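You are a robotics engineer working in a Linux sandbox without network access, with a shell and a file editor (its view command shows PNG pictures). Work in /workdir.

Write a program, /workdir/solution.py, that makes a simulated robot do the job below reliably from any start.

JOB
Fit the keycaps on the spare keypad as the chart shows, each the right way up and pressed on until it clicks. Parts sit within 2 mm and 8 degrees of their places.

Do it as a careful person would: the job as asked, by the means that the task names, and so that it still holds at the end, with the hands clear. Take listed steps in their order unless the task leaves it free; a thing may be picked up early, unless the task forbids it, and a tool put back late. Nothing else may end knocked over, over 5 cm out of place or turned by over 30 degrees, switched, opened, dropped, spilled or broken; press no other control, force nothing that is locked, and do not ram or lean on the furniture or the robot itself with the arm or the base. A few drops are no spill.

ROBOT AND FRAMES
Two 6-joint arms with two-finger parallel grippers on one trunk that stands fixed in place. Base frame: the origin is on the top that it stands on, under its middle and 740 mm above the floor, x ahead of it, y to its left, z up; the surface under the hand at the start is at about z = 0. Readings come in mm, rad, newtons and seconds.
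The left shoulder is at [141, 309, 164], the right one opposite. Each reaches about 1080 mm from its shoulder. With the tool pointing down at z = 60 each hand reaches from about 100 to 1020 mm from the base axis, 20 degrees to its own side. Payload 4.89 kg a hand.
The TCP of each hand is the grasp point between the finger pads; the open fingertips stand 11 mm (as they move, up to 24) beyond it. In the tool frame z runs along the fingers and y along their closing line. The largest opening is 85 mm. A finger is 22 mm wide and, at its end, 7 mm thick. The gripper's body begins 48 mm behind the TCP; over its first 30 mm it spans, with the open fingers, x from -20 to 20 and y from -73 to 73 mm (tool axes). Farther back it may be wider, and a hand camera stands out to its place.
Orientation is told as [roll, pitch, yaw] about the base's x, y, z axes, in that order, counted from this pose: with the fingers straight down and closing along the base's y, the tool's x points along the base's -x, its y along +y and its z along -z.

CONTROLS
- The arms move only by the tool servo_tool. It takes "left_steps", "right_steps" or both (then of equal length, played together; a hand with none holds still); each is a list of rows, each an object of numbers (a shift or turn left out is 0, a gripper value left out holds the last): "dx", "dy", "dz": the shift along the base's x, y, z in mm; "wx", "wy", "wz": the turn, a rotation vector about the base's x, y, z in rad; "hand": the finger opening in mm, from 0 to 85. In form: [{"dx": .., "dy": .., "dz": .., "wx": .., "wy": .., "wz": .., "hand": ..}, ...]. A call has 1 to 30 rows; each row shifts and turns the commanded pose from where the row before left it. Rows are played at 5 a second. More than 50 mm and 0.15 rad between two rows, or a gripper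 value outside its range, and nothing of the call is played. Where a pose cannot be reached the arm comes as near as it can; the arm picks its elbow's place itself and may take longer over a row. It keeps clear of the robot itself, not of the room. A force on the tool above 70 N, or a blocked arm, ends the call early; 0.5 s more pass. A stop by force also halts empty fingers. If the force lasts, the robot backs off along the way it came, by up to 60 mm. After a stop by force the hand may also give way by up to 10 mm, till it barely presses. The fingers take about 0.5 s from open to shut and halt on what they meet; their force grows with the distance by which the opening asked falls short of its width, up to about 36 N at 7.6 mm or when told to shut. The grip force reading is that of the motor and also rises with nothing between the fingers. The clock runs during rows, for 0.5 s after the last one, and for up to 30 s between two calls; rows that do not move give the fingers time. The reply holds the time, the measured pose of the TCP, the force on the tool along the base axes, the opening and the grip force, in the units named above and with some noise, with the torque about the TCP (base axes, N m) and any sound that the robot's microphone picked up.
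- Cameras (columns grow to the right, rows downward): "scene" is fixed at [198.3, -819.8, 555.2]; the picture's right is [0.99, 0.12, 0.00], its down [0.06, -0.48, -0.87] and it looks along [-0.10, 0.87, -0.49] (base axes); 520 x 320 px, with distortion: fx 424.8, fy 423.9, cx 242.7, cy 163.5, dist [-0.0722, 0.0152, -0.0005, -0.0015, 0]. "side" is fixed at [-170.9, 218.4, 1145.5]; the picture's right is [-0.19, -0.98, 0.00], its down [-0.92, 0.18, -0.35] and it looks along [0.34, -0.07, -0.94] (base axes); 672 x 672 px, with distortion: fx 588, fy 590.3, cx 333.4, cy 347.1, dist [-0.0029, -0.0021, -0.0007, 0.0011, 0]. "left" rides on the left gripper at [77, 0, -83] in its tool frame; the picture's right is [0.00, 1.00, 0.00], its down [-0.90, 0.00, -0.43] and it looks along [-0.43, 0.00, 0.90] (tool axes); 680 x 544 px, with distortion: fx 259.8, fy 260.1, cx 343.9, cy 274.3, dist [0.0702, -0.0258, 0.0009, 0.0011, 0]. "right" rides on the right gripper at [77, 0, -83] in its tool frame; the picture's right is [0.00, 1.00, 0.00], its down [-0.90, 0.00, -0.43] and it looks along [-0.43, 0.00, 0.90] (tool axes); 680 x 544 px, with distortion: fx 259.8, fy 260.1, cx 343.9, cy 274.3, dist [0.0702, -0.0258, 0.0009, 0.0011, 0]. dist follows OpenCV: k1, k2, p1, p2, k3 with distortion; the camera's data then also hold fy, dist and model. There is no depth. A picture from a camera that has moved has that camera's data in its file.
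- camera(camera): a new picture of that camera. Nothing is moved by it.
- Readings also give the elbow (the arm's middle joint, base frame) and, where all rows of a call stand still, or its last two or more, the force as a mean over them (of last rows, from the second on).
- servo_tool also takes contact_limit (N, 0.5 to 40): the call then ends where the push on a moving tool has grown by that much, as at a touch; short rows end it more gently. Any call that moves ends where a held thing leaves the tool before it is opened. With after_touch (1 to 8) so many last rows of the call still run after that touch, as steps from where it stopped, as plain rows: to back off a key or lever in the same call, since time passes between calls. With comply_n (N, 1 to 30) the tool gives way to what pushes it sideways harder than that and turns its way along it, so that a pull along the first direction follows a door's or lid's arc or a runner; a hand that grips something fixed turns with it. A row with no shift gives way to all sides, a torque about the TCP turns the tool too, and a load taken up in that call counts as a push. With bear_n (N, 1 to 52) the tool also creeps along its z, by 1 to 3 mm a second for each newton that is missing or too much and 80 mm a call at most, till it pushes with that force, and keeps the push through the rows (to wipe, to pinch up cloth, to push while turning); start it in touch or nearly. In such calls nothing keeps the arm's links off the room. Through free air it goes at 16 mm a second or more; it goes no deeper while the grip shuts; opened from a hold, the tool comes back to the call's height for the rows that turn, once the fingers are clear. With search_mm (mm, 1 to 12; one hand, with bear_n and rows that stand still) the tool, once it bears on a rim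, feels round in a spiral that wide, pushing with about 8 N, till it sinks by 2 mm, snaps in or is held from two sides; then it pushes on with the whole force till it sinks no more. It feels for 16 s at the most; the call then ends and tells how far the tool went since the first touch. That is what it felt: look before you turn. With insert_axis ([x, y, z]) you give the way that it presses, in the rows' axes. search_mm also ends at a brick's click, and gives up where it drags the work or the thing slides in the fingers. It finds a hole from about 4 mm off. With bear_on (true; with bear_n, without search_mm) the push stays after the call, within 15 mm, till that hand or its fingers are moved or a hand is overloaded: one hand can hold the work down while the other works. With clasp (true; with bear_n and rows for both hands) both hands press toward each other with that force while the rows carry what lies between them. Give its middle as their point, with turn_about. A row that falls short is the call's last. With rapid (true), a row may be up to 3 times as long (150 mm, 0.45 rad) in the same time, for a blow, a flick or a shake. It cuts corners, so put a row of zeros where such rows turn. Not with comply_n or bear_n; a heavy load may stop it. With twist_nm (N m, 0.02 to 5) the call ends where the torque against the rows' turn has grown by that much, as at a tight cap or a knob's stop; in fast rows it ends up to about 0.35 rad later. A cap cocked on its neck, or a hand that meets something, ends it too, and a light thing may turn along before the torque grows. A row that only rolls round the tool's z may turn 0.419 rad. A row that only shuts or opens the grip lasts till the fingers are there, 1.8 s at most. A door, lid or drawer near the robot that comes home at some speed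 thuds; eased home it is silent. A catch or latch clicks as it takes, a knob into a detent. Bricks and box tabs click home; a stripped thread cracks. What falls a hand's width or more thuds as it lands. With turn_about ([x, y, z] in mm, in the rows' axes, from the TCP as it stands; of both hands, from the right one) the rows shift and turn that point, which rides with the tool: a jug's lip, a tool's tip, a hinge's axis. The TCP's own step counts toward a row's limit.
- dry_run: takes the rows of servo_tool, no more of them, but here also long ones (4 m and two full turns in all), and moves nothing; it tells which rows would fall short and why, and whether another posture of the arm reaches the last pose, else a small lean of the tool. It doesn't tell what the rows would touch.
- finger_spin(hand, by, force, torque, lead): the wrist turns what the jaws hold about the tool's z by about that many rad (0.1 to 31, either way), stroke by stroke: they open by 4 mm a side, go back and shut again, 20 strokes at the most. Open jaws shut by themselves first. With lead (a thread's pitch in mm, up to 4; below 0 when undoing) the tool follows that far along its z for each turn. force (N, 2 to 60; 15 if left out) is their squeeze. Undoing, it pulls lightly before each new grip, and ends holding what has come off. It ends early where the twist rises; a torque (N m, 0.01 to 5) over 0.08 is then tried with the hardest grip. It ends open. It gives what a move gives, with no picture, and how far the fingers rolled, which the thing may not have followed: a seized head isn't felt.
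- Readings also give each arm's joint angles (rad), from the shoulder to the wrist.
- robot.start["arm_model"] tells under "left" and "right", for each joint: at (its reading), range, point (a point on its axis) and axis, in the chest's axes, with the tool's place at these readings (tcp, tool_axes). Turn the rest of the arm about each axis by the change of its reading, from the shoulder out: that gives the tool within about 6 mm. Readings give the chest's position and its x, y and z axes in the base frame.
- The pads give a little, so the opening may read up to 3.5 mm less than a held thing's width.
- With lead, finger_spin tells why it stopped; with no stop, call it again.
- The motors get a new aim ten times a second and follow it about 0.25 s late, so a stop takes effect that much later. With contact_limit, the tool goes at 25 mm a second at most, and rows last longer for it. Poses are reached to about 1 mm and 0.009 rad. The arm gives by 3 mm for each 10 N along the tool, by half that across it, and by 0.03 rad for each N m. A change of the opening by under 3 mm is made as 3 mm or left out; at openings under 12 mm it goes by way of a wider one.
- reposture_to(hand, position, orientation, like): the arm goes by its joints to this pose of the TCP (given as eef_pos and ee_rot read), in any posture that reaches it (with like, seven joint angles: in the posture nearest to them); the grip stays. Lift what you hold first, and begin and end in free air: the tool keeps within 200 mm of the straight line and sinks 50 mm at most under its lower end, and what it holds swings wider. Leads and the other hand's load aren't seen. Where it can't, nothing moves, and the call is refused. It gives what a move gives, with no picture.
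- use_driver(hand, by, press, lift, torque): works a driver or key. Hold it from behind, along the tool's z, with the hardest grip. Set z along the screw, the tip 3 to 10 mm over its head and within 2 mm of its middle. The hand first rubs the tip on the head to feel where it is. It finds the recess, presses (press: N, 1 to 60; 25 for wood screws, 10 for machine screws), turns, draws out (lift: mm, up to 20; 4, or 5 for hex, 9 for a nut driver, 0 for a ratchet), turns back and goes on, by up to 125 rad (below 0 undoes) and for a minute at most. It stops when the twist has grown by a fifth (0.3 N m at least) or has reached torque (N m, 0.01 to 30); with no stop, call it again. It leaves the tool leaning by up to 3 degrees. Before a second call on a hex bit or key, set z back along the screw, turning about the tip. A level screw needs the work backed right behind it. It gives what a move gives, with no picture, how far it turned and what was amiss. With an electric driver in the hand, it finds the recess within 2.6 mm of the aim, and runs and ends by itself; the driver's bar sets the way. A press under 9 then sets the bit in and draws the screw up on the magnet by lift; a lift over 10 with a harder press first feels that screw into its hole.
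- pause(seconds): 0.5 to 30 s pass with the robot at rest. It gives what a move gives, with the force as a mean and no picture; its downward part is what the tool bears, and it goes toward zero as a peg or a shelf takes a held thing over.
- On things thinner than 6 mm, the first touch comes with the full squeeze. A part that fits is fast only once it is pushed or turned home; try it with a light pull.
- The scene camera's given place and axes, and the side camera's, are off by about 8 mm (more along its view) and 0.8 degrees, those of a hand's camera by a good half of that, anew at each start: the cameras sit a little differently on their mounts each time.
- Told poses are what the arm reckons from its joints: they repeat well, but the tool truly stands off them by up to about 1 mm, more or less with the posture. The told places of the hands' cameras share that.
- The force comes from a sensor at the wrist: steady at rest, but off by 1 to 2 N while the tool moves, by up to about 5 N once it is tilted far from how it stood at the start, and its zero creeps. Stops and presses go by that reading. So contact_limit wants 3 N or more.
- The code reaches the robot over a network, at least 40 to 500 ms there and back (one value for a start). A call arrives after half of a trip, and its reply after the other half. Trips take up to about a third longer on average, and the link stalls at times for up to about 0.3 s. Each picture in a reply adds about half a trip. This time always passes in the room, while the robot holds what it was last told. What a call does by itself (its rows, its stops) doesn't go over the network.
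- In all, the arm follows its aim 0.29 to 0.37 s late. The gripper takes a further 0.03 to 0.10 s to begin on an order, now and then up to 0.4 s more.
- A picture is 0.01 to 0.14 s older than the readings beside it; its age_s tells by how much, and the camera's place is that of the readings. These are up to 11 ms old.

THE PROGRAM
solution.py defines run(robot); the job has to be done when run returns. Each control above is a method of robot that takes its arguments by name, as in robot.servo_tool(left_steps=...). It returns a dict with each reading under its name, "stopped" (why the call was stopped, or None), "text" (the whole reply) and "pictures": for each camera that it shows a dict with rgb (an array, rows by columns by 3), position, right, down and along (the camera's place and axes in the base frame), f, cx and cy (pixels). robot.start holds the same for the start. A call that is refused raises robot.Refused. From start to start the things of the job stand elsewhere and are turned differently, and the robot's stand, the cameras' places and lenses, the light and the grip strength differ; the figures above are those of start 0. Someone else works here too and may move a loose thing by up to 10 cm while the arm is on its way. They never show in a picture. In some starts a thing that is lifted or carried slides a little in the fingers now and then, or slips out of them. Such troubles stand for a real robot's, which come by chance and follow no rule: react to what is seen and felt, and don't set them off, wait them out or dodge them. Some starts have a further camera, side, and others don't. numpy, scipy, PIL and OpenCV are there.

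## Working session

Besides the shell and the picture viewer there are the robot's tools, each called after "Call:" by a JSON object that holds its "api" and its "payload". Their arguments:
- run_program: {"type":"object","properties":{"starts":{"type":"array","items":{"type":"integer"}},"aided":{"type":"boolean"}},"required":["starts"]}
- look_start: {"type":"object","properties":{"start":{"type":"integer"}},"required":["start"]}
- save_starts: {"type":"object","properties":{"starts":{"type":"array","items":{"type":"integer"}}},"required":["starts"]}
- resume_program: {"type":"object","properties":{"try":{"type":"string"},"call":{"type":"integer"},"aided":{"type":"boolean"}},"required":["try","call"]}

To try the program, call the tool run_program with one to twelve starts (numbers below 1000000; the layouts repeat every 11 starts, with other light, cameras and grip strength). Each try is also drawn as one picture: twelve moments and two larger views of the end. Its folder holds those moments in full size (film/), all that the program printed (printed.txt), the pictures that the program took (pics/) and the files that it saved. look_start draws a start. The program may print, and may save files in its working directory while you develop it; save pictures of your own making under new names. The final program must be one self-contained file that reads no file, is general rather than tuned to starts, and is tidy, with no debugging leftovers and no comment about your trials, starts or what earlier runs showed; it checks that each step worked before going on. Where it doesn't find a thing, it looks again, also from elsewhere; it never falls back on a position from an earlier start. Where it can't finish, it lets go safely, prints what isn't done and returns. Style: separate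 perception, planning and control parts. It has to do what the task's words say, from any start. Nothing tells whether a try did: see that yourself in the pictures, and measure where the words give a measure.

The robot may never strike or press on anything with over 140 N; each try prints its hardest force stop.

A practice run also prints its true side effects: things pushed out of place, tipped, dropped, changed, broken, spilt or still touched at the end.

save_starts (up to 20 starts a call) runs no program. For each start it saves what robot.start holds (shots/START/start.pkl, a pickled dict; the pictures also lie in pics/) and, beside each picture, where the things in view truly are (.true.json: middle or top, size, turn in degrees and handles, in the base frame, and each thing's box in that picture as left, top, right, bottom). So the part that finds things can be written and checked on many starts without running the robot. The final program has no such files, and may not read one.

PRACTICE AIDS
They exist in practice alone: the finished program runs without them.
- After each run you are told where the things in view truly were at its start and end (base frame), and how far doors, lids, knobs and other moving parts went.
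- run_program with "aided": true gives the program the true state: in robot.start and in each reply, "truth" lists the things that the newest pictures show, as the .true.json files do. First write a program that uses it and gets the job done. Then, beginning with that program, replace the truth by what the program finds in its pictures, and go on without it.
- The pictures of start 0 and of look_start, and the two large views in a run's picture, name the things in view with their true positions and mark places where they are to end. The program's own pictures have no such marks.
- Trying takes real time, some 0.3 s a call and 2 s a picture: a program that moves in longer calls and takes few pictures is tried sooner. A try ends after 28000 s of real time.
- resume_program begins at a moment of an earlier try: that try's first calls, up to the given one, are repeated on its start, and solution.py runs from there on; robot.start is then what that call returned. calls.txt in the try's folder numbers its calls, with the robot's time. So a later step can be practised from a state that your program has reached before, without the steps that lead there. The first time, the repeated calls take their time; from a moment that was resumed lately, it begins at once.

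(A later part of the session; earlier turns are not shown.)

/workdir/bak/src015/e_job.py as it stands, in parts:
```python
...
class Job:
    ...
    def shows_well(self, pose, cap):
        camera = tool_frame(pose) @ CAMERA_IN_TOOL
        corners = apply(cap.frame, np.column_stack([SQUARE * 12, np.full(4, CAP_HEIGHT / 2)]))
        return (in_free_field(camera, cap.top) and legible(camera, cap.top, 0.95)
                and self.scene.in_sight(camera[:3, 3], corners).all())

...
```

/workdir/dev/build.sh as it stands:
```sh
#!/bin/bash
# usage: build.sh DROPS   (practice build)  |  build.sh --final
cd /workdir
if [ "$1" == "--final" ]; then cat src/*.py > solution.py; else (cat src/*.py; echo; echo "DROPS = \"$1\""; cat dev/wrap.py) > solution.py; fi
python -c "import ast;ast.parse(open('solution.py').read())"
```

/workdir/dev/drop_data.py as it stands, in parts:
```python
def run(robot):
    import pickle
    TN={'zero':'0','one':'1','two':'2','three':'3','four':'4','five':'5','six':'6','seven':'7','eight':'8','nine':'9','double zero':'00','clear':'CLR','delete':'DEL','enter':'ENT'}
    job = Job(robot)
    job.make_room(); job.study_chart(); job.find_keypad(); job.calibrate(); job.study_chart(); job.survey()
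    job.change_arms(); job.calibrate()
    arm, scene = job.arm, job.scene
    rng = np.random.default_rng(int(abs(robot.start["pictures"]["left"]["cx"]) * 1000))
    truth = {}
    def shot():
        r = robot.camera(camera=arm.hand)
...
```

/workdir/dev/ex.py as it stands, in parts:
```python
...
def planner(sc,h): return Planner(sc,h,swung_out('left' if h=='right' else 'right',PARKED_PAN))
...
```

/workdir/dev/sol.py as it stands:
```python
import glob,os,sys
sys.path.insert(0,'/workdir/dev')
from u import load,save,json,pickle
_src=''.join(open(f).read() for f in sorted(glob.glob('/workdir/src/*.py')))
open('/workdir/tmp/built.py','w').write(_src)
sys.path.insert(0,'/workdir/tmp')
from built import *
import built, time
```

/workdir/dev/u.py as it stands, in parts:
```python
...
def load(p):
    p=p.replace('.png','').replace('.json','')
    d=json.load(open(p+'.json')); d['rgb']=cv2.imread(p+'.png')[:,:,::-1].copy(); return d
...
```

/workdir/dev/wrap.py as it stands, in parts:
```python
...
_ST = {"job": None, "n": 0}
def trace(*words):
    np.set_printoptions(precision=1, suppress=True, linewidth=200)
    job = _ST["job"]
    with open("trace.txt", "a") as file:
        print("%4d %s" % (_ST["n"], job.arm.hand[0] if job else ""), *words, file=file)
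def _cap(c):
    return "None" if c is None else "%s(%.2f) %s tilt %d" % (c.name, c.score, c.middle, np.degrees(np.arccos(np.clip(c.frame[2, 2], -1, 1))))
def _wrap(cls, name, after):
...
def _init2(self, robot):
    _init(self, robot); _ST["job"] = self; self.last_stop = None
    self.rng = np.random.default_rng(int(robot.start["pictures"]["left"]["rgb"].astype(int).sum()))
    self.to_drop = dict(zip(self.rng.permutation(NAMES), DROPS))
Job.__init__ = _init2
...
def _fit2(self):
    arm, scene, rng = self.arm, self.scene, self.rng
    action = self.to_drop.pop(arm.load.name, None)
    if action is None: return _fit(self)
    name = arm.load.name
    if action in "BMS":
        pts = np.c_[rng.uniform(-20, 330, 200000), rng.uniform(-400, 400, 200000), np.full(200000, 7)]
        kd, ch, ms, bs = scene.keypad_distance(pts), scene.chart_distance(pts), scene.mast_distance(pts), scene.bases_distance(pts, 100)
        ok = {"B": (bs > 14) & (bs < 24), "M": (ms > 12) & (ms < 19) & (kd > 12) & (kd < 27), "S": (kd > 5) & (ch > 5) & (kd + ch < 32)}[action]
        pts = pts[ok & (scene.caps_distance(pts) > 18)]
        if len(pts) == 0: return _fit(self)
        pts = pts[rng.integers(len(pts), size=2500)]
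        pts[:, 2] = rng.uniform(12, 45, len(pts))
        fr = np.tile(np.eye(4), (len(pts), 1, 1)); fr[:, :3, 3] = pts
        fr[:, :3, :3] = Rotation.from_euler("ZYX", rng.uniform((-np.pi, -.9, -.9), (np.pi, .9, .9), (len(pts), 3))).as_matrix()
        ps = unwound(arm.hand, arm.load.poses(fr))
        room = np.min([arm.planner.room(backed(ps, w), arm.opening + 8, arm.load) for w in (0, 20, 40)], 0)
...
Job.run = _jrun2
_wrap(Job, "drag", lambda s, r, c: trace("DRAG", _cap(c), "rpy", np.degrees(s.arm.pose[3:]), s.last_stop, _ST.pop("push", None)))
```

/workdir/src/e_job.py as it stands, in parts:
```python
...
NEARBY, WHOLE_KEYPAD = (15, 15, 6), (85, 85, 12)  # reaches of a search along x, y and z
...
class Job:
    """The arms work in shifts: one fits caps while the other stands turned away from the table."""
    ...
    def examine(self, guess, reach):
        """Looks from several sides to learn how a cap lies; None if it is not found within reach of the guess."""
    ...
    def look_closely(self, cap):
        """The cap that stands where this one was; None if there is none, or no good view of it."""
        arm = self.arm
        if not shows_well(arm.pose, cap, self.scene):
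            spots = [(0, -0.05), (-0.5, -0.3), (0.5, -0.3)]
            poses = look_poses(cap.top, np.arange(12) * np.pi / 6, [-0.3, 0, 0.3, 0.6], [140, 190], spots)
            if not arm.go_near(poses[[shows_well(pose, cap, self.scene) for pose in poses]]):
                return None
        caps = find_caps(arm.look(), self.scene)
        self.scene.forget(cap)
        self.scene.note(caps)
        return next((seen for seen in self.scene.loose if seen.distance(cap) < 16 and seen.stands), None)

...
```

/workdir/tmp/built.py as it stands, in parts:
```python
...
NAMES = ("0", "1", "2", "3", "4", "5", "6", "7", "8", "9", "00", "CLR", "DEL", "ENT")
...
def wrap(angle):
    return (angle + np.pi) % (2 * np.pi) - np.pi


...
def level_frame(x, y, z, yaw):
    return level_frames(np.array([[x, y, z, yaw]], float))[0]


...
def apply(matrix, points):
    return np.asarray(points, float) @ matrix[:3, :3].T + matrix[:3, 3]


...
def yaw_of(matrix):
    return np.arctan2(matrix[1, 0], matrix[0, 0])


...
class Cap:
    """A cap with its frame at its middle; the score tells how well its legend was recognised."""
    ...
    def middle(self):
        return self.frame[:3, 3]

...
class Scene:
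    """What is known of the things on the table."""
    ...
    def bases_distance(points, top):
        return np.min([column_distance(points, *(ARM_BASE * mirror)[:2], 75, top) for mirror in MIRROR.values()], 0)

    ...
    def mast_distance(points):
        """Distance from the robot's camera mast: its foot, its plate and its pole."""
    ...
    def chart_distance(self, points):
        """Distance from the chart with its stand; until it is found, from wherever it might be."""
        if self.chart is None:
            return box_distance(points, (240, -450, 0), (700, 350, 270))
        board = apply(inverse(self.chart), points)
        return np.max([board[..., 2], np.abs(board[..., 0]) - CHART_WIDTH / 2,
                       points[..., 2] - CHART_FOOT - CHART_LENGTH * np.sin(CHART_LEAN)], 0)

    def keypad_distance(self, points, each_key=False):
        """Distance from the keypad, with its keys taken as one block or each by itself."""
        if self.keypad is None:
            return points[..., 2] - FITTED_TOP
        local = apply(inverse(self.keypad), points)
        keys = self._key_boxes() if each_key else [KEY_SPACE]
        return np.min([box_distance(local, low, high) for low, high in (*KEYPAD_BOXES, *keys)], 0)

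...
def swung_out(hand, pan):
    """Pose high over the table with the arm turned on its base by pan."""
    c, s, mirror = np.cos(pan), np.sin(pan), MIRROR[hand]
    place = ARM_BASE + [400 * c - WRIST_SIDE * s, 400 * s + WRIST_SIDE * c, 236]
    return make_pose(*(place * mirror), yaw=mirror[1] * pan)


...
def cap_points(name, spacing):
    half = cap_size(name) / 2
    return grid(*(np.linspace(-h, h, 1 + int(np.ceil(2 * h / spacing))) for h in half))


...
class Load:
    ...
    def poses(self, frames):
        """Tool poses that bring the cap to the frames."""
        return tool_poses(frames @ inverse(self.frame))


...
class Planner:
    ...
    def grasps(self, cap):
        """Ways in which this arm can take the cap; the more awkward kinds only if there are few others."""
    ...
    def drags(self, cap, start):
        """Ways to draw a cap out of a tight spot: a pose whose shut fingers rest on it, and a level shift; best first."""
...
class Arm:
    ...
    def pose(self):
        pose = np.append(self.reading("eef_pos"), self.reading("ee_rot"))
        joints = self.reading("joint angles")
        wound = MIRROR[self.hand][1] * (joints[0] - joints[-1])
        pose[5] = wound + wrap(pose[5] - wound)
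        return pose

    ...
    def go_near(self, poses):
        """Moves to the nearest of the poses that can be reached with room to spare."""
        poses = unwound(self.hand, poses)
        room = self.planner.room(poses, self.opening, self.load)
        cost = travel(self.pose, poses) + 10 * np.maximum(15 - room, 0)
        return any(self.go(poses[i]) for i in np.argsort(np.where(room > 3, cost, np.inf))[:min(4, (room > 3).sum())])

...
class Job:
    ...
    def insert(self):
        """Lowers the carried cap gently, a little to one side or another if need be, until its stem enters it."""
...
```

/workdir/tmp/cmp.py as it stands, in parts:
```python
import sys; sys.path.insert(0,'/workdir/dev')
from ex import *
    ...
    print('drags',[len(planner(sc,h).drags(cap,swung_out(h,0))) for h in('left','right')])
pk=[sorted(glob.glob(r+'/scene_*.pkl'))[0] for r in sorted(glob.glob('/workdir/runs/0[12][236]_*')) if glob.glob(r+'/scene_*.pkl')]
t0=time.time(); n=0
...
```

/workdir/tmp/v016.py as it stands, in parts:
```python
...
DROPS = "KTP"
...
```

```bash
cd /workdir && cat src/b5_caps.py src/b5c_tumbled.py
```

```text
# ---- The loose caps ----

TABLE_LOW, TABLE_HIGH = np.array([-70.0, -560.0]), np.array([480.0, 520.0])  # where caps are sought
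LIKELY, SURE = 0.87, 0.94  # correlations with a legend
DISC = np.array([place for place in grid(range(-9, 10), range(-9, 10)) if np.hypot(*place) < 9.1])
TRIALS = [(name, yaw) for name in NAMES for yaw in np.radians(np.arange(0, 360, 15))]
TRIAL_SHADES = standardised(np.array([legend_shades(name, DISC @ level_frame(0, 0, 0, yaw)[:2, :2], 1.1)
                                      for name, yaw in TRIALS])).astype(np.float32)


@dataclass(eq=False)
class Cap:
    """A cap with its frame at its middle; the score tells how well its legend was recognised."""
    name: str
    frame: np.ndarray
    score: float = 1.0

    @property
    def middle(self):
        return self.frame[:3, 3]

    @property
    def top(self):
        return apply(self.frame, [0, 0, CAP_HEIGHT / 2])

    @property
    def stands(self):
        """Whether it stands upright on the table."""
        return self.frame[2, 2] > 0.999 and self.middle[2] < CAP_HEIGHT / 2 + 1

    @property
    def on_keypad(self):
        return self.middle[2] - np.abs(self.frame[2, :3]) @ cap_size(self.name) / 2 > 10

    def distance(self, other):
        return np.linalg.norm(self.middle - other.middle)

    def gap(self, points):
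        """Distance of points from the cap's surface."""
        half = cap_size(self.name) / 2
        return box_distance(apply(inverse(self.frame), points), -half, half)


def table_grid(spacing):
    return grid(*(np.arange(low, high, spacing) for low, high in zip(TABLE_LOW, TABLE_HIGH)), [CAP_HEIGHT])


def legible(camera, points, limit):
    """Which points of the table a camera at that frame shows with pixels under about the limit, in mm."""
    distance = np.linalg.norm(points - camera[:3, 3], axis=-1)
    depth = (points - camera[:3, 3]) @ camera[:3, 2]
    return depth**2 < limit * FOCAL_LENGTH * np.minimum(camera[2, 3] - points[..., 2], depth * depth / distance * 1.3)


def shows_well(pose, cap, scene):
    """Whether the camera of a hand at that pose has a close and free sight of the legend of a standing cap."""
    camera = tool_frame(pose) @ CAMERA_IN_TOOL
    corners = apply(cap.frame, np.column_stack([SQUARE * 12, np.full(4, CAP_HEIGHT / 2)]))
    return in_free_field(camera, cap.top) and legible(camera, cap.top, 0.95) and scene.in_sight(camera[:3, 3], corners).all()


def legend_spots(view, scene):
    """Patches of the table that look like a legend: their points, and these points' scores for all trials."""
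    def usable(points):
        return (view.project(points)[:, 1] < FINGERTIP_ROW) & legible(view.frame, points, 1.7)

    coarse = table_grid(20)
    coarse = coarse[usable(coarse) & ~np.isnan(view.sample(coarse))]
    if len(coarse) == 0:
        return []
    xs, ys = (np.arange(values.min() - 30, values.max() + 30) for values in coarse.T[:2])
    points = grid(xs, ys, [CAP_HEIGHT]).reshape(len(xs), len(ys), 3)
    light = cv2.GaussianBlur(np.nan_to_num(view.sample(points)), (0, 0), 0.85)
    detail = cv2.GaussianBlur(np.abs(light - cv2.GaussianBlur(light, (0, 0), 2.5)), (0, 0), 3)
    places = np.argwhere(detail[9:-9, 9:-9] > 0.8 + 0.015 * light[9:-9, 9:-9]) + 9
    places = places[usable(points[tuple(places.T)])]

    def scores(chosen):
        around = chosen[:, None] + DISC.astype(int)
        return standardised(light[around[..., 0], around[..., 1]]).astype(np.float32) @ TRIAL_SHADES.T

    best = np.zeros(light.shape, np.float32)
    for chunk in np.array_split(places, 1 + len(places) // 10_000):
        best[tuple(chunk.T)] = scores(chunk).max(1, initial=0)
    peaks = np.argwhere((best > 0.8) & (best == cv2.dilate(best, np.ones((17, 17)))))
    peaks = peaks[scene.in_sight(view.frame[:3, 3], points[tuple(peaks.T)])]
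    nearby = (places[np.abs(places - peak).max(1) <= 6] for peak in peaks)
    return [(points[tuple(chosen.T)], scores(chosen)) for chosen in nearby]


def find_caps(view, scene):
    """The caps that stand upright on the table."""
    caps = []
    for tops, scores in legend_spots(view, scene):
        readings = {}
        for trial in np.argsort(-scores.max(0))[:8]:
            (name, yaw), top = TRIALS[trial], tops[scores[:, trial].argmax()]
            if name not in readings and scores[:, trial].max() > scores.max() - 0.1:
                readings[name] = Cap(name, *fit_legend(name, view, level_frame(*top[:2], CAP_HEIGHT / 2, yaw)[None]))
        caps.append(max(readings.values(), key=lambda cap: cap.score))
    return [cap for cap in caps if cap.score > LIKELY and scene.keypad_distance(cap.middle) > 5]


def match_cap(view, expected, reach):
    """The cap that shows its legend within reach of where it is expected, at the same height and turn."""
    shifts = np.arange(-reach, reach + 0.1)
    starts = expected.frame @ level_frames(grid(shifts, shifts, [0], [0]))
    return Cap(expected.name, *fit_legend(expected.name, view, starts))


def sits_at(view, expected):
    """Whether the view shows the cap's legend just where and how it is expected."""
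    seen = match_cap(view, expected, 2)
    turn = wrap(yaw_of(seen.frame) - yaw_of(expected.frame))
    return seen.score > LIKELY and seen.distance(expected) < 1.5 and abs(turn) < np.radians(6)


# ---- Caps that have tumbled ----

BOX_EDGES = np.array([(i, j) for i, j in itertools.combinations(range(8), 2) if np.abs(CORNERS[i] - CORNERS[j]).sum() == 1])
BOX_SEARCH = (  # blur in pixels, boxes kept, least spacing between them, variants tried of each, and step
    (2.5, 4000, 2, 8, 2.0), (1.5, 600, 3, 16, 1.2), (0.8, 80, 5, 30, 0.6), (0.5, 8, 12, 60, 0.25),
)


def outline_scores(views, fields, size, frames):
    """For each frame, how much of the outline of a box there runs along edges of the pictures."""
    if len(frames) > 5000:
        return np.concatenate([outline_scores(views, fields, size, part) for part in np.array_split(frames, 2)])
    corners, support, length, witnesses = placed(CORNERS * size, frames), 0, 1e-6, 0
    for view, field in zip(views, fields):
        within = in_free_field(view.frame, frames[:, :3, 3])
        eye = np.einsum("ni,nij->nj", view.frame[:3, 3] - frames[:, :3, 3], frames[:, :3, :3])
        shown = ((eye * (np.abs(eye) > size / 2))[:, None] * CORNERS[BOX_EDGES].sum(1) > 0).any(-1) & within[:, None]
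        ends = (view.project(corners) @ [1, 1j]).astype(np.complex64)[:, BOX_EDGES]
        span = ends[..., 1] - ends[..., 0]
        pixels = ends[..., :1] + span[..., None] * np.float32([0.125, 0.375, 0.625, 0.875]) + (0.5 + 0.5j)
        rows, columns = (np.clip(part, 0, limit - 1).astype(int) for part, limit in zip((pixels.imag, pixels.real), field.shape))
        support -= (shown * (field[rows, columns].mean(-1) * span.conj() ** 2).real / (np.abs(span) + 1e-3)).sum(1)
        length += (shown * np.abs(span)).sum(1)
        witnesses += within
    return support / length * witnesses / (witnesses + 1) * (len(views) + 1) / len(views)


def fit_boxes(views, scene, size, frames, free):
    """The few best outlines, and their scores, reached from the frames by the free shifts and turns."""
    for blur, count, spacing, variants, step in BOX_SEARCH:
        score = functools.partial(outline_scores, views, [view.edges(blur) for view in views], size)
        frames = frames[np.argsort(-score(frames))[:8 * count]]
        frames = frames[scene.leaves_room_for(size, frames)]
        if len(frames) == 0:
            return frames, np.zeros(0)
        distinct = np.unique(frames[:, :3, 3] // spacing, axis=0, return_index=True)[1]
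        frames = frames[np.sort(distinct)[:count]]
        for _ in range(3):
            trials = np.repeat(frames, variants, 0)
            motions = RANDOM.normal(size=(len(trials), 6)) * step * np.isin(range(6), free)
            motions[::variants] = 0
            trials[:, :3, 3] += motions[:, :3]
            trials[:, :3, :3] = Rotation.from_rotvec(motions[:, 3:] * 1.5 / size.max()).as_matrix() @ trials[:, :3, :3]
            scores = score(trials).reshape(-1, variants)
            frames = trials[np.arange(len(frames)) * variants + scores.argmax(1)]
    return frames, scores.max(1) * scene.leaves_room_for(size, frames)


def boxes_on_table(view, scene, name):
    """Middles of things on the table that have the outline of that cap, lying on any face; the clearest first."""
    size, spots = cap_size(name), table_grid(3) - [0, 0, CAP_HEIGHT / 2]
    spots = spots[in_free_field(view.frame, spots) & legible(view.frame, spots, 1.5)]
    busy = cv2.GaussianBlur(np.abs(view.edges(1.0)), (0, 0), 8)
    spots = spots[map_coordinates(busy, view.project(spots).T[::-1], order=0) > 0.04]
    spots = spots[scene.in_sight(view.frame[:3, 3], spots)]
    if len(spots) == 0:
        return []
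    spots = np.repeat(spots, 30, 0)
    frames = level_frames(np.column_stack([spots, RANDOM.uniform(0, 2 * np.pi, len(spots))]))
    frames[:, :3, :3] = frames[:, :3, :3] @ RANDOM.choice(CUBE_TURNS, len(frames))
    frames[:, 2, 3] = np.abs(frames[:, 2, :3]) @ size / 2
    frames, scores = fit_boxes([view], scene, size, frames, (0, 1, 5))
    return [frames[i, :3, 3] for i in np.argsort(-scores) if scores[i] > 0.5]


@functools.cache
def socket_pattern(name):
    half = cap_size(name) / 2
    places = grid(np.arange(1.5 - half[0], half[0] - 1), np.arange(1.5 - half[1], half[1] - 1), [-half[2]])
    from_socket = np.abs(np.abs(places) - (half - CAP_WIDTH / 2))[:, :2].max(1)
    return Pattern(places, ndtr((from_socket - STEM_WIDTH / 2) / 0.8))


def orient(views, name, box):
    """The cap that fills a box, turned so that its legend or its sockets show best."""
    def evidence(candidate):
        shifted = candidate @ level_frames(grid(range(-2, 3), range(-2, 3), [0], [0]))
        eyes = apply(inverse(candidate), [view.frame[:3, 3] for view in views])
        return max(((legend_pattern(name, 0.7) if eye[2] > 0 else socket_pattern(name)).search(view, shifted)[1]
                    for view, eye in zip(views, eyes) if abs(eye[2]) > 0.25 * np.linalg.norm(eye)), default=0)

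    size = cap_size(name)
    candidates = [box @ frame(0, turn) for turn in CUBE_TURNS if np.allclose(np.abs(turn) @ size, size)]
    return max((Cap(name, candidate, evidence(candidate)) for candidate in candidates), key=lambda cap: cap.score)


def laid_flat(box, size):
    """The frame of a box laid exactly on the table, if it nearly lies so."""
    axis = np.abs(box[2, :3]).argmax()
    normal = box[:3, axis] * np.sign(box[2, axis])
    if normal[2] < 0.98 or abs(box[2, 3] - size[axis] / 2) > 2.5:
        return box
    return frame([*box[:2, 3], size[axis] / 2], Rotation.align_vectors(UP, normal)[0].as_matrix() @ box[:3, :3])


def locate_cap(views, scene, name, middle, reach):
    """The cap, lying in any way within reach (along x, y and z) of the middle; None if it is not there."""
    frames = np.tile(np.eye(4), (int(max(8 * np.prod(reach), 30_000)), 1, 1))
    frames[:, :3, 3] = middle + RANDOM.uniform(-1, 1, (len(frames), 3)) * reach
    frames[:, :3, :3] = Rotation.random(len(frames), RANDOM).as_matrix()
    boxes, outlines = fit_boxes(views, scene, cap_size(name), frames, range(6))
    found = [(orient(views, name, box), outline) for box, outline in zip(boxes, outlines) if outline > 0.5]
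    found = [(cap.score + 2 * outline, cap.frame) for cap, outline in found]
    merit, box = max(found, key=lambda pair: pair[0], default=(0, None))
    return Cap(name, laid_flat(box, cap_size(name))) if merit > 1.8 else None
```

```bash
cd /workdir && for f in runs/0*/trace.txt; do grep -A6 -E "!! Dropped|SLID" $f | grep -E "Dropped|SLID|SEARCHED|EXAMINE.*->.*tilt" | awk -v f=$(basename $(dirname $f)) '{print f": "$0}' | cut -c1-190; done | grep -E -A1 "Dropped|SLID" | grep -v "^--" | tail -70
```

```text
016_start55:  795 r !! Dropped in fit 8 slipped out of the fingers [ 63.5 206.3  81.7   0.    0.    1.1]
016_start55:  801 r SEARCHED table 8 [ 63.5 206.3  81.7] ['8(0.98) [ 53.2 230.6   7. ] tilt 0']
016_start59:  226 l !! Dropped in take ENT slipped out of the fingers [ 299.1 -206.1   82.     0.     0.    -1.6]
016_start59:  232 l SEARCHED table ENT [ 299.1 -206.1   82. ] ['ENT(0.99) [ 305.5 -190.1    7. ] tilt 0']
022_start63:  842 r SLID (0.97, 2.3)
023_start75:  344 l SLID (0.97, 1.6)
023_start75:  618 r !! Dropped in fit 3 slipped out of the fingers [178.4 249.2  82.1  -0.   -0.    1.6]
023_start75:  636 r EXAMINE 3 [226.9 229.9   7. ] (15, 15, 6) -> 3(1.00) [227.6 229.6   7. ] tilt 180
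023_start76:  368 l !! Dropped in set_down ENT slipped out of the fingers [ 250.  -149.5   71.8   -0.    -0.    -1.6]
023_start76:  374 l SEARCHED table ENT [ 250.  -149.5   71.8] ['ENT(0.95) [ 250.8 -149.7    7. ] tilt 0']
023_start80:   93 l !! Dropped in fit 6 slipped out of the fingers [130.8  60.7  81.4  -0.    0.   -1.1]
023_start80:  134 l EXAMINE 6 [ 42.4 189.1   7. ] (15, 15, 6) -> 6(1.00) [ 41.7 188.9   7. ] tilt 179
023_start80:  486 l !! Dropped in set_down ENT slipped out of the fingers [ 189.5 -270.4   71.1   -0.    -0.    -1.6]
023_start80:  492 l SEARCHED table ENT [ 189.5 -270.4   71.1] ['ENT(0.95) [ 193.4 -258.9    7. ] tilt 0']
026_start101:  846 r !! Dropped in handle 2 slipped out of the fingers [ -12.4 -294.8   77.5    0.5   -0.5    4.3]
026_start101:  872 r EXAMINE 2 [ 190.4 -330.4    7. ] (15, 15, 6) -> 2(1.00) [ 190.9 -329.8    7. ] tilt 180
```

```bash
cd /workdir && ls shots | head -30 | tr '\n' ' '; cat > tmp/mc5.py <<'EOF'
import sys; sys.path.insert(0,'/workdir/dev')
from ex import *
np.set_printoptions(precision=1,suppress=True,linewidth=200)
import re
NM=dict(zero='0',one='1',two='2',three='3',four='4',five='5',six='6',seven='7',eight='8',nine='9',clear='CLR',delete='DEL',enter='ENT'); NM['double zero']='00'
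seen={}
for r in sorted(glob.glob('/workdir/runs/0*_start*')):
    pk=sorted(glob.glob(r+'/scene_*.pkl')); s=int(r.split('start')[-1])
    if pk and int(os.path.basename(r)[:3])>=12: seen[s%11]=pk[0]
print(sorted(seen))
for s in range(11):
    if s not in seen: continue
    d=pickle.load(open(seen[s],'rb')); sc=Scene(); sc.keypad=d['keypad']; sc.chart=d['chart']
    T={}
    for f in glob.glob('/workdir/shots/%d/pics/*.true.json'%s)+glob.glob('/workdir/shots/%d/*.true.json'%s):
        J=json.load(open(f))
        for t in (J if isinstance(J,list) else J.get('things',J)): T[t['name']]=t
    if s==0: print(list(T.values())[0])
    rows=[]
    for n,t in T.items():
        if 'keycap' not in n: continue
        name=NM[n.replace('keycap','').strip()]
        m=np.array(t['middle'],float); cap=Cap(name,level_frame(*m,np.radians(t['turn'] if 'turn' in t else t['turned'])))
        p=m[None]
        rows.append((sc.mast_distance(p)[0],sc.bases_distance(p,100)[0],sc.keypad_distance(p)[0],sc.chart_distance(p)[0],m[0],*m[:2]))
    rows=np.array(rows); D=np.linalg.norm(rows[:,None,5:]-rows[:,5:],axis=-1)+999*np.eye(len(rows))
    print(s,len(rows),'centre to mast/base/keypad/chart/x',rows[:,:5].min(0),'cap',D.min().round(),'keypad',sc.keypad[:2,3],'chart',sc.chart[:2,3])
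EOF
OMP_NUM_THREADS=1 timeout 200 python tmp/mc5.py 2>&1 | tail -20 | cut -c1-250
```

```text
0 1 10 11 12 13 14 15 16 17 18 19 2 3 4 5 6 7 8 9 [0, 1, 2, 3, 4, 5, 6, 7, 8, 9, 10]
{'name': 'seven keycap', 'centre': [26.0, -231.0, 7.0], 'size': [20.0, 20.0, 14.0], 'yaw': -1.0, 'tilt': 0, 'foot_top_z': [0.0, 14.0]}
Traceback (most recent call last):
  File "/workdir/tmp/mc5.py", line 23, in <module>
    m=np.array(t['middle'],float); cap=Cap(name,level_frame(*m,np.radians(t['turn'] if 'turn' in t else t['turned'])))
               ~^^^^^^^^^^
KeyError: 'middle'
```

```bash
cd /workdir && sed -i "s/t\['middle'\]/t['centre']/; s/t\['turn'\] if 'turn' in t else t\['turned'\]/t['yaw']/" tmp/mc5.py && OMP_NUM_THREADS=1 timeout 200 python tmp/mc5.py 2>&1 | tail -11 | cut -c1-250
```

```text
0 14 centre to mast/base/keypad/chart/x [105.9  36.2  21.5  58.5  -2. ] cap 47.0 keypad [168.7  -7.9] chart [355.7 -56.4]
1 14 centre to mast/base/keypad/chart/x [ 28.1  87.6  43.1  60.3 -28. ] cap 47.0 keypad [167.9  -8. ] chart [364.6  69.2]
2 14 centre to mast/base/keypad/chart/x [57.3 40.3 17.6 57.3 -5. ] cap 51.0 keypad [ 167.6 -108.2] chart [ 254.  -186.5]
3 14 centre to mast/base/keypad/chart/x [ 34.4  48.6  11.   56.8 -32. ] cap 69.0 keypad [167.9  -8. ] chart [353.1  39.2]
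4 14 centre to mast/base/keypad/chart/x [23.5 75.6 14.5 32.5 -1. ] cap 49.0 keypad [167.3  -8.1] chart [336.2  34.9]
5 13 centre to mast/base/keypad/chart/x [77.4 35.9 35.1 44.6 11. ] cap 42.0 keypad [168.1  -7.9] chart [360.8  40.1]
6 14 centre to mast/base/keypad/chart/x [ 45.6  40.9  21.5 100.6 -26. ] cap 51.0 keypad [168.1  -8. ] chart [ 301.9 -113.1]
7 14 centre to mast/base/keypad/chart/x [ 77.1  76.8  32.4  84.5 -19. ] cap 47.0 keypad [168.4  -8. ] chart [343.   39.3]
8 14 centre to mast/base/keypad/chart/x [ 63.9 116.2  36.4  31.8 -21. ] cap 46.0 keypad [167.7  -7.8] chart [334.4 -34.1]
9 14 centre to mast/base/keypad/chart/x [35.3 30.9 23.  54.3  4. ] cap 52.0 keypad [168.1  92. ] chart [364.5  69.4]
10 14 centre to mast/base/keypad/chart/x [ 29.8  34.9  13.   72.6 -32. ] cap 47.0 keypad [168.1  -7.4] chart [353.2 -60.9]
```

```bash
cd /workdir && cat > tmp/mc6.py <<'EOF'
import sys; sys.path.insert(0,'/workdir/dev')
from ex import *
np.set_printoptions(precision=1,suppress=True,linewidth=200)
part=int(sys.argv[1]); rng=np.random.default_rng(part+10)
seen={}
for r in sorted(glob.glob('/workdir/runs/0*_start*')):
    pk=sorted(glob.glob(r+'/scene_*.pkl')); s=int(r.split('start')[-1])
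    if pk and int(os.path.basename(r)[:3])>=12: seen[s%11]=pk[0]
t0=time.time(); tot=near=0; bad=[]
while time.time()-t0<480:
    s=int(rng.integers(11)); d=pickle.load(open(seen[s],'rb')); sc=Scene(); sc.keypad=d['keypad']; sc.chart=d['chart']; sc.cells=d['cells']
    name=str(rng.choice(NAMES)); p=np.array([rng.uniform(-35,345),rng.uniform(-365,365),7])
    cap=Cap(name,level_frame(*p,rng.uniform(-np.pi,np.pi))); o=apply(cap.frame,cap_points(name,5))
    g=dict(mast=sc.mast_distance(o).min(),base=sc.bases_distance(o,100).min(),keypad=sc.keypad_distance(o).min(),chart=sc.chart_distance(o).min())
    if g['mast']<7 or g['base']<16 or g['keypad']<1 or g['chart']<18: continue
    tot+=1
    if min(g['mast']-45,g['base']-45,g['keypad']-25,g['chart']-45)>0: continue
    near+=1; sc.loose=[cap]; ok=False
    for h in (('left','right') if p[1]<0 else ('right','left')):
        if planner(sc,h).grasps(cap): ok=True; break
    if not ok:
        D=[len(planner(sc,h).drags(cap,swung_out(h,0))) for h in('left','right')]
        print(s,name,p[:2],np.degrees(yaw_of(cap.frame)).round(),{k:round(float(v)) for k,v in g.items() if v<45},'drags',D,flush=True)
print('total',tot,'near',near)
EOF
(OMP_NUM_THREADS=1 timeout 560 python tmp/mc6.py 0 > tmp/c0.txt 2>&1 &) ; sleep 4; OMP_NUM_THREADS=1 timeout 560 python tmp/mc6.py 1 > tmp/c1.txt 2>&1; sleep 5; cat tmp/c0.txt tmp/c1.txt | cut -c1-200
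```

```text
10 1 [72.3 10.4] 16.0 {'mast': 11, 'keypad': 3} drags [12, 25]
9 ENT [99.5  5. ] 84.0 {'mast': 25, 'keypad': 10} drags [972, 838]
4 CLR [75.3 26.7] 90.0 {'mast': 16, 'keypad': 2} drags [38, 111]
10 2 [72.9 35.7] 114.0 {'mast': 20, 'keypad': 2} drags [87, 322]
3 00 [66.8 31. ] -158.0 {'mast': 13, 'keypad': 8} drags [30, 172]
4 00 [70.1 44.6] 57.0 {'mast': 19, 'keypad': 3} drags [134, 552]
10 CLR [69.8 42.7] -101.0 {'mast': 17, 'keypad': 6} drags [112, 522]
5 DEL [74.1 43.9] -71.0 {'mast': 24, 'keypad': 1} drags [143, 457]
3 1 [ 72.8 -19.2] -148.0 {'mast': 10, 'keypad': 1} drags [94, 33]
7 3 [ 65.8 -30.1] 29.0 {'mast': 7, 'keypad': 9} drags [204, 44]
1 4 [68.  -4.5] -92.0 {'mast': 7, 'keypad': 10} drags [10, 9]
total 5547 near 1556
0 5 [72.1 47.4] -93.0 {'mast': 21, 'keypad': 6} drags [177, 630]
10 7 [ 70.7 -25.5] -166.0 {'mast': 10, 'keypad': 5} drags [167, 46]
7 4 [ 71.7 -15.6] 98.0 {'mast': 10, 'keypad': 5} drags [79, 31]
5 ENT [58.7 45.4] -134.0 {'mast': 12, 'keypad': 6} drags [107, 496]
3 8 [71.  38.9] 73.0 {'mast': 16, 'keypad': 4} drags [96, 418]
7 5 [64.1 39.2] -125.0 {'mast': 11, 'keypad': 10} drags [57, 392]
7 1 [ 69.4 -20.3] 12.0 {'mast': 8, 'keypad': 7} drags [102, 31]
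3 5 [ 66.  -22.8] -111.0 {'mast': 9, 'keypad': 9} drags [87, 20]
8 7 [63.1 29.8] -143.0 {'mast': 7, 'keypad': 11} drags [18, 107]
2 CLR [ 75.7 -36.1] 91.0 {'mast': 20, 'keypad': 2} drags [132, 56]
8 8 [70.5 16.9] 11.0 {'mast': 11, 'keypad': 6} drags [16, 50]
5 1 [68.8 15. ] 174.0 {'mast': 7, 'keypad': 8} drags [8, 24]
8 DEL [66.4 39.1] 157.0 {'mast': 12, 'keypad': 8} drags [73, 397]
0 CLR [68.9 30.2] -100.0 {'mast': 10, 'keypad': 8} drags [48, 204]
8 1 [70.6 36.1] -130.0 {'mast': 15, 'keypad': 3} drags [76, 330]
10 DEL [70.1 15.5] 109.0 {'mast': 10, 'keypad': 5} drags [14, 39]
total 5025 near 1420
```

```bash
cd /workdir && python - <<'EOF'
p='src/e_job.py'; s=open(p).read()
old='''        """The cap that stands where this one was; None if there is none, or no good view of it."""'''
new='''        """The cap that stands where this one was, or None; it is examined if no single view shows it well."""'''
assert old in s; s=s.replace(old,new)
old='''            if not arm.go_near(poses[[shows_well(pose, cap, self.scene) for pose in poses]]):
                return None
'''
new='''            if not arm.go_near(poses[[shows_well(pose, cap, self.scene) for pose in poses]]):
                return self.examine(cap, NEARBY)
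'''
assert old in s; s=s.replace(old,new)
open(p,'w').write(s)
p='dev/wrap.py'; s=open(p).read()
s=s.replace('"M": (ms > 12) & (ms < 19) & (kd > 12) & (kd < 27)','"M": (ms > 20) & (ms < 29) & (kd > 13) & (kd < 20)')
s=s.replace('''    self.to_drop = dict(zip(self.rng.permutation(NAMES), DROPS))''','''    self.to_drop = dict(zip(self.rng.permutation(NAMES[1:-1]), DROPS))''')
s=s.replace('''_wrap(Job, "drag", lambda s, r, c: trace("DRAG", _cap(c), "rpy", np.degrees(s.arm.pose[3:]), s.last_stop, _ST.pop("push", None)))''',
'''_drag = Job.drag
def _drag2(self, c):
    before = c.middle.copy(); self.last_stop = None; n = _ST["n"]
    _drag(self, c)
    trace("DRAG from call", n, before, _cap(c), "rpy", np.degrees(self.arm.pose[3:]), self.last_stop, _ST.pop("push", None))
Job.drag = _drag2''')
open(p,'w').write(s)
EOF
tail -c 300 src/b3_keypad.py | cat -A | tail -3; head -2 src/b4_chart.py; dev/build.sh MMM
```

```text
        del sightings[np.argmax(errors)]$
    return None$
$
# ---- The chart ----
```

Call:
{"api": "run_program", "payload": {"starts": [113,114,117,118]}}

```text
start 113: the program ran to its end; ended at 1785 s after 940 calls; force stops 0; side effects: none; picture: runs/029_start113/film.png
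truly, at the start (base frame, mm): seven keycap middle [14.0, -269.0, 7.0], turned 150.0 degrees; eight keycap middle [176.0, 262.0, 7.0], turned 110.0 degrees; nine keycap middle [98.0, -85.0, 7.0], turned 3.0 degrees; four keycap middle [245.0, 262.0, 7.0], turned -72.0 degrees; five keycap middle [276.0, -351.0, 7.0], turned -74.0 degrees; six keycap middle [84.0, 140.0, 7.0], turned -41.0 degrees; one keycap middle [48.0, 244.0, 7.0], turned 126.0 degrees; two keycap middle [-31.0, -210.0, 7.0], turned 96.0 degrees; three keycap middle [10.0, 307.0, 7.0], turned 99.0 degrees; clear keycap middle [37.0, 77.0, 7.0], turned -52.0 degrees; delete keycap middle [143.0, -223.0, 7.0], turned -87.0 degrees; double zero keycap middle [86.0, -185.0, 7.0], turned -76.0 degrees; zero keycap middle [283.0, 152.0, 7.0], turned -16.0 degrees; enter keycap middle [191.0, -281.0, 7.0], turned -171.0 degrees; keypad chart middle [449.0, 44.0, 133.0], turned -87.0 degrees
truly, at the end (base frame, mm): seven keycap middle [205.0, 30.0, 33.0], turned -90.0 degrees; eight keycap middle [205.0, 5.0, 33.0], turned -90.0 degrees; nine keycap middle [206.0, -20.0, 33.0], turned -89.0 degrees; four keycap middle [180.0, 30.0, 33.0], turned -92.0 degrees; five keycap middle [180.0, 5.0, 33.0], turned -90.0 degrees; six keycap middle [181.0, -20.0, 33.0], turned -91.0 degrees; one keycap middle [155.0, 30.0, 33.0], turned -90.0 degrees; two keycap middle [155.0, 5.0, 33.0], turned -90.0 degrees; three keycap middle [156.0, -20.0, 33.0], turned -91.0 degrees; clear keycap middle [206.0, -45.0, 33.0], turned -90.0 degrees; delete keycap middle [181.0, -45.0, 33.0], turned -89.0 degrees; double zero keycap middle [131.0, -20.0, 33.0], turned -90.0 degrees; zero keycap middle [130.0, 17.0,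 33.0], turned -90.0 degrees; enter keycap middle [143.0, -45.0, 33.0], turned -90.0 degrees; keypad chart middle [449.0, 44.0, 133.0], turned -87.0 degrees
All keycaps are fitted.

start 114: the program ran to its end; ended at 1431 s after 950 calls; force stops 0; side effects: none; picture: runs/029_start114/film.png
truly, at the start (base frame, mm): seven keycap middle [57.0, -77.0, 7.0], turned -7.0 degrees; eight keycap middle [102.0, 181.0, 7.0], turned -101.0 degrees; nine keycap middle [188.0, -163.0, 7.0], turned -37.0 degrees; four keycap middle [206.0, 224.0, 7.0], turned -81.0 degrees; five keycap middle [168.0, -315.0, 7.0], turned 170.0 degrees; six keycap middle [9.0, 74.0, 7.0], turned 64.0 degrees; one keycap middle [170.0, 266.0, 7.0], turned -114.0 degrees; two keycap middle [48.0, -216.0, 7.0], turned 124.0 degrees; three keycap middle [-1.0, 125.0, 7.0], turned 122.0 degrees; clear keycap middle [73.0, 71.0, 7.0], turned -31.0 degrees; delete keycap middle [248.0, -267.0, 7.0], turned -68.0 degrees; double zero keycap middle [73.0, -123.0, 7.0], turned 141.0 degrees; zero keycap middle [196.0, 126.0, 7.0], turned -110.0 degrees; enter keycap middle [299.0, -206.0, 7.0], turned 176.0 degrees; keypad chart middle [434.0, 31.0, 133.0], turned -93.0 degrees
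truly, at the end (base frame, mm): seven keycap middle [206.0, 30.0, 33.0], turned -90.0 degrees; eight keycap middle [206.0, 4.0, 33.0], turned -90.0 degrees; nine keycap middle [206.0, -21.0, 33.0], turned -90.0 degrees; four keycap middle [181.0, 29.0, 33.0], turned -89.0 degrees; five keycap middle [181.0, 5.0, 33.0], turned -90.0 degrees; six keycap middle [181.0, -20.0, 33.0], turned -90.0 degrees; one keycap middle [156.0, 29.0, 33.0], turned -89.0 degrees; two keycap middle [156.0, 4.0, 33.0], turned -89.0 degrees; three keycap middle [156.0, -20.0, 33.0], turned -90.0 degrees; clear keycap middle [206.0, -46.0, 33.0], turned -89.0 degrees; delete keycap middle [181.0, -46.0, 33.0], turned -91.0 degrees; double zero keycap middle [131.0, -21.0, 33.0], turned -90.0 degrees; zero keycap middle [131.0, 17.0, 33.0], turned -90.0 degrees; enter keycap middle [143.0, -45.0, 33.0], turned -90.0 degrees; keypad chart middle [434.0, 31.0, 133.0], turned -93.0 degrees
All keycaps are fitted.

start 117: the program ran to its end; ended at 1314 s after 772 calls; force stops 0; side effects: none; picture: runs/029_start117/film.png
truly, at the start (base frame, mm): seven keycap middle [3.0, -183.0, 7.0], turned 85.0 degrees; eight keycap middle [81.0, 234.0, 7.0], turned 93.0 degrees; nine keycap middle [231.0, -150.0, 7.0], turned 145.0 degrees; four keycap middle [72.0, 106.0, 7.0], turned -87.0 degrees; five keycap middle [83.0, -270.0, 7.0], turned 179.0 degrees; six keycap middle [-19.0, 199.0, 7.0], turned 44.0 degrees; one keycap middle [217.0, 232.0, 7.0], turned 14.0 degrees; two keycap middle [127.0, -254.0, 7.0], turned 117.0 degrees; three keycap middle [-8.0, 252.0, 7.0], turned 165.0 degrees; clear keycap middle [165.0, 155.0, 7.0], turned 23.0 degrees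; delete keycap middle [224.0, -214.0, 7.0], turned 177.0 degrees; double zero keycap middle [98.0, -212.0, 7.0], turned 166.0 degrees; zero keycap middle [223.0, 129.0, 7.0], turned 175.0 degrees; enter keycap middle [319.0, -269.0, 7.0], turned -52.0 degrees; keypad chart middle [438.0, 53.0, 133.0], turned -82.0 degrees
truly, at the end (base frame, mm): seven keycap middle [206.0, 30.0, 33.0], turned -89.0 degrees; eight keycap middle [206.0, 5.0, 33.0], turned -90.0 degrees; nine keycap middle [206.0, -20.0, 33.0], turned -89.0 degrees; four keycap middle [181.0, 30.0, 33.0], turned -90.0 degrees; five keycap middle [181.0, 5.0, 33.0], turned -89.0 degrees; six keycap middle [181.0, -20.0, 33.0], turned -90.0 degrees; one keycap middle [156.0, 29.0, 33.0], turned -90.0 degrees; two keycap middle [156.0, 5.0, 33.0], turned -90.0 degrees; three keycap middle [156.0, -20.0, 33.0], turned -90.0 degrees; clear keycap middle [206.0, -46.0, 33.0], turned -90.0 degrees; delete keycap middle [181.0, -45.0, 33.0], turned -89.0 degrees; double zero keycap middle [131.0, -21.0, 33.0], turned -90.0 degrees; zero keycap middle [131.0, 17.0, 33.0], turned -90.0 degrees; enter keycap middle [143.0, -45.0, 33.0], turned -90.0 degrees; keypad chart middle [438.0, 53.0, 133.0], turned -82.0 degrees
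All keycaps are fitted.

start 118: the program ran to its end; ended at 1531 s after 999 calls; force stops 0; side effects: none; picture: runs/029_start118/film.png
truly, at the start (base frame, mm): seven keycap middle [31.0, -227.0, 7.0], turned -92.0 degrees; eight keycap middle [81.0, 230.0, 7.0], turned -98.0 degrees; nine keycap middle [254.0, -104.0, 7.0], turned -59.0 degrees; four keycap middle [142.0, 239.0, 7.0], turned -31.0 degrees; five keycap middle [261.0, -229.0, 7.0], turned -174.0 degrees; six keycap middle [47.0, 116.0, 7.0], turned -106.0 degrees; one keycap middle [98.0, 169.0, 7.0], turned -142.0 degrees; two keycap middle [133.0, -194.0, 7.0], turned 31.0 degrees; three keycap middle [-21.0, 113.0, 7.0], turned -49.0 degrees; clear keycap middle [242.0, 139.0, 7.0], turned 54.0 degrees; delete keycap middle [211.0, -121.0, 7.0], turned 99.0 degrees; double zero keycap middle [19.0, -136.0, 7.0], turned -75.0 degrees; zero keycap middle [258.0, 200.0, 7.0], turned 40.0 degrees; enter keycap middle [191.0, -263.0, 7.0], turned -166.0 degrees; keypad chart middle [431.0, -52.0, 133.0], turned -101.0 degrees
truly, at the end (base frame, mm): seven keycap middle [206.0, 30.0, 33.0], turned -90.0 degrees; eight keycap middle [206.0, 4.0, 33.0], turned -90.0 degrees; nine keycap middle [206.0, -21.0, 33.0], turned -91.0 degrees; four keycap middle [181.0, 29.0, 33.0], turned -89.0 degrees; five keycap middle [181.0, 4.0, 33.0], turned -90.0 degrees; six keycap middle [181.0, -21.0, 33.0], turned -90.0 degrees; one keycap middle [156.0, 29.0, 33.0], turned -89.0 degrees; two keycap middle [156.0, 4.0, 33.0], turned -89.0 degrees; three keycap middle [156.0, -20.0, 33.0], turned -90.0 degrees; clear keycap middle [53.0, 17.0, 7.0], turned -158.0 degrees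; delete keycap middle [181.0, -46.0, 33.0], turned -90.0 degrees; double zero keycap middle [131.0, -20.0, 33.0], turned -90.0 degrees; zero keycap middle [131.0, 17.0, 33.0], turned -90.0 degrees; enter keycap middle [143.0, -45.0, 33.0], turned -90.0 degrees; keypad chart middle [431.0, -52.0, 133.0], turned -101.0 degrees
Not fitted: CLR.
```

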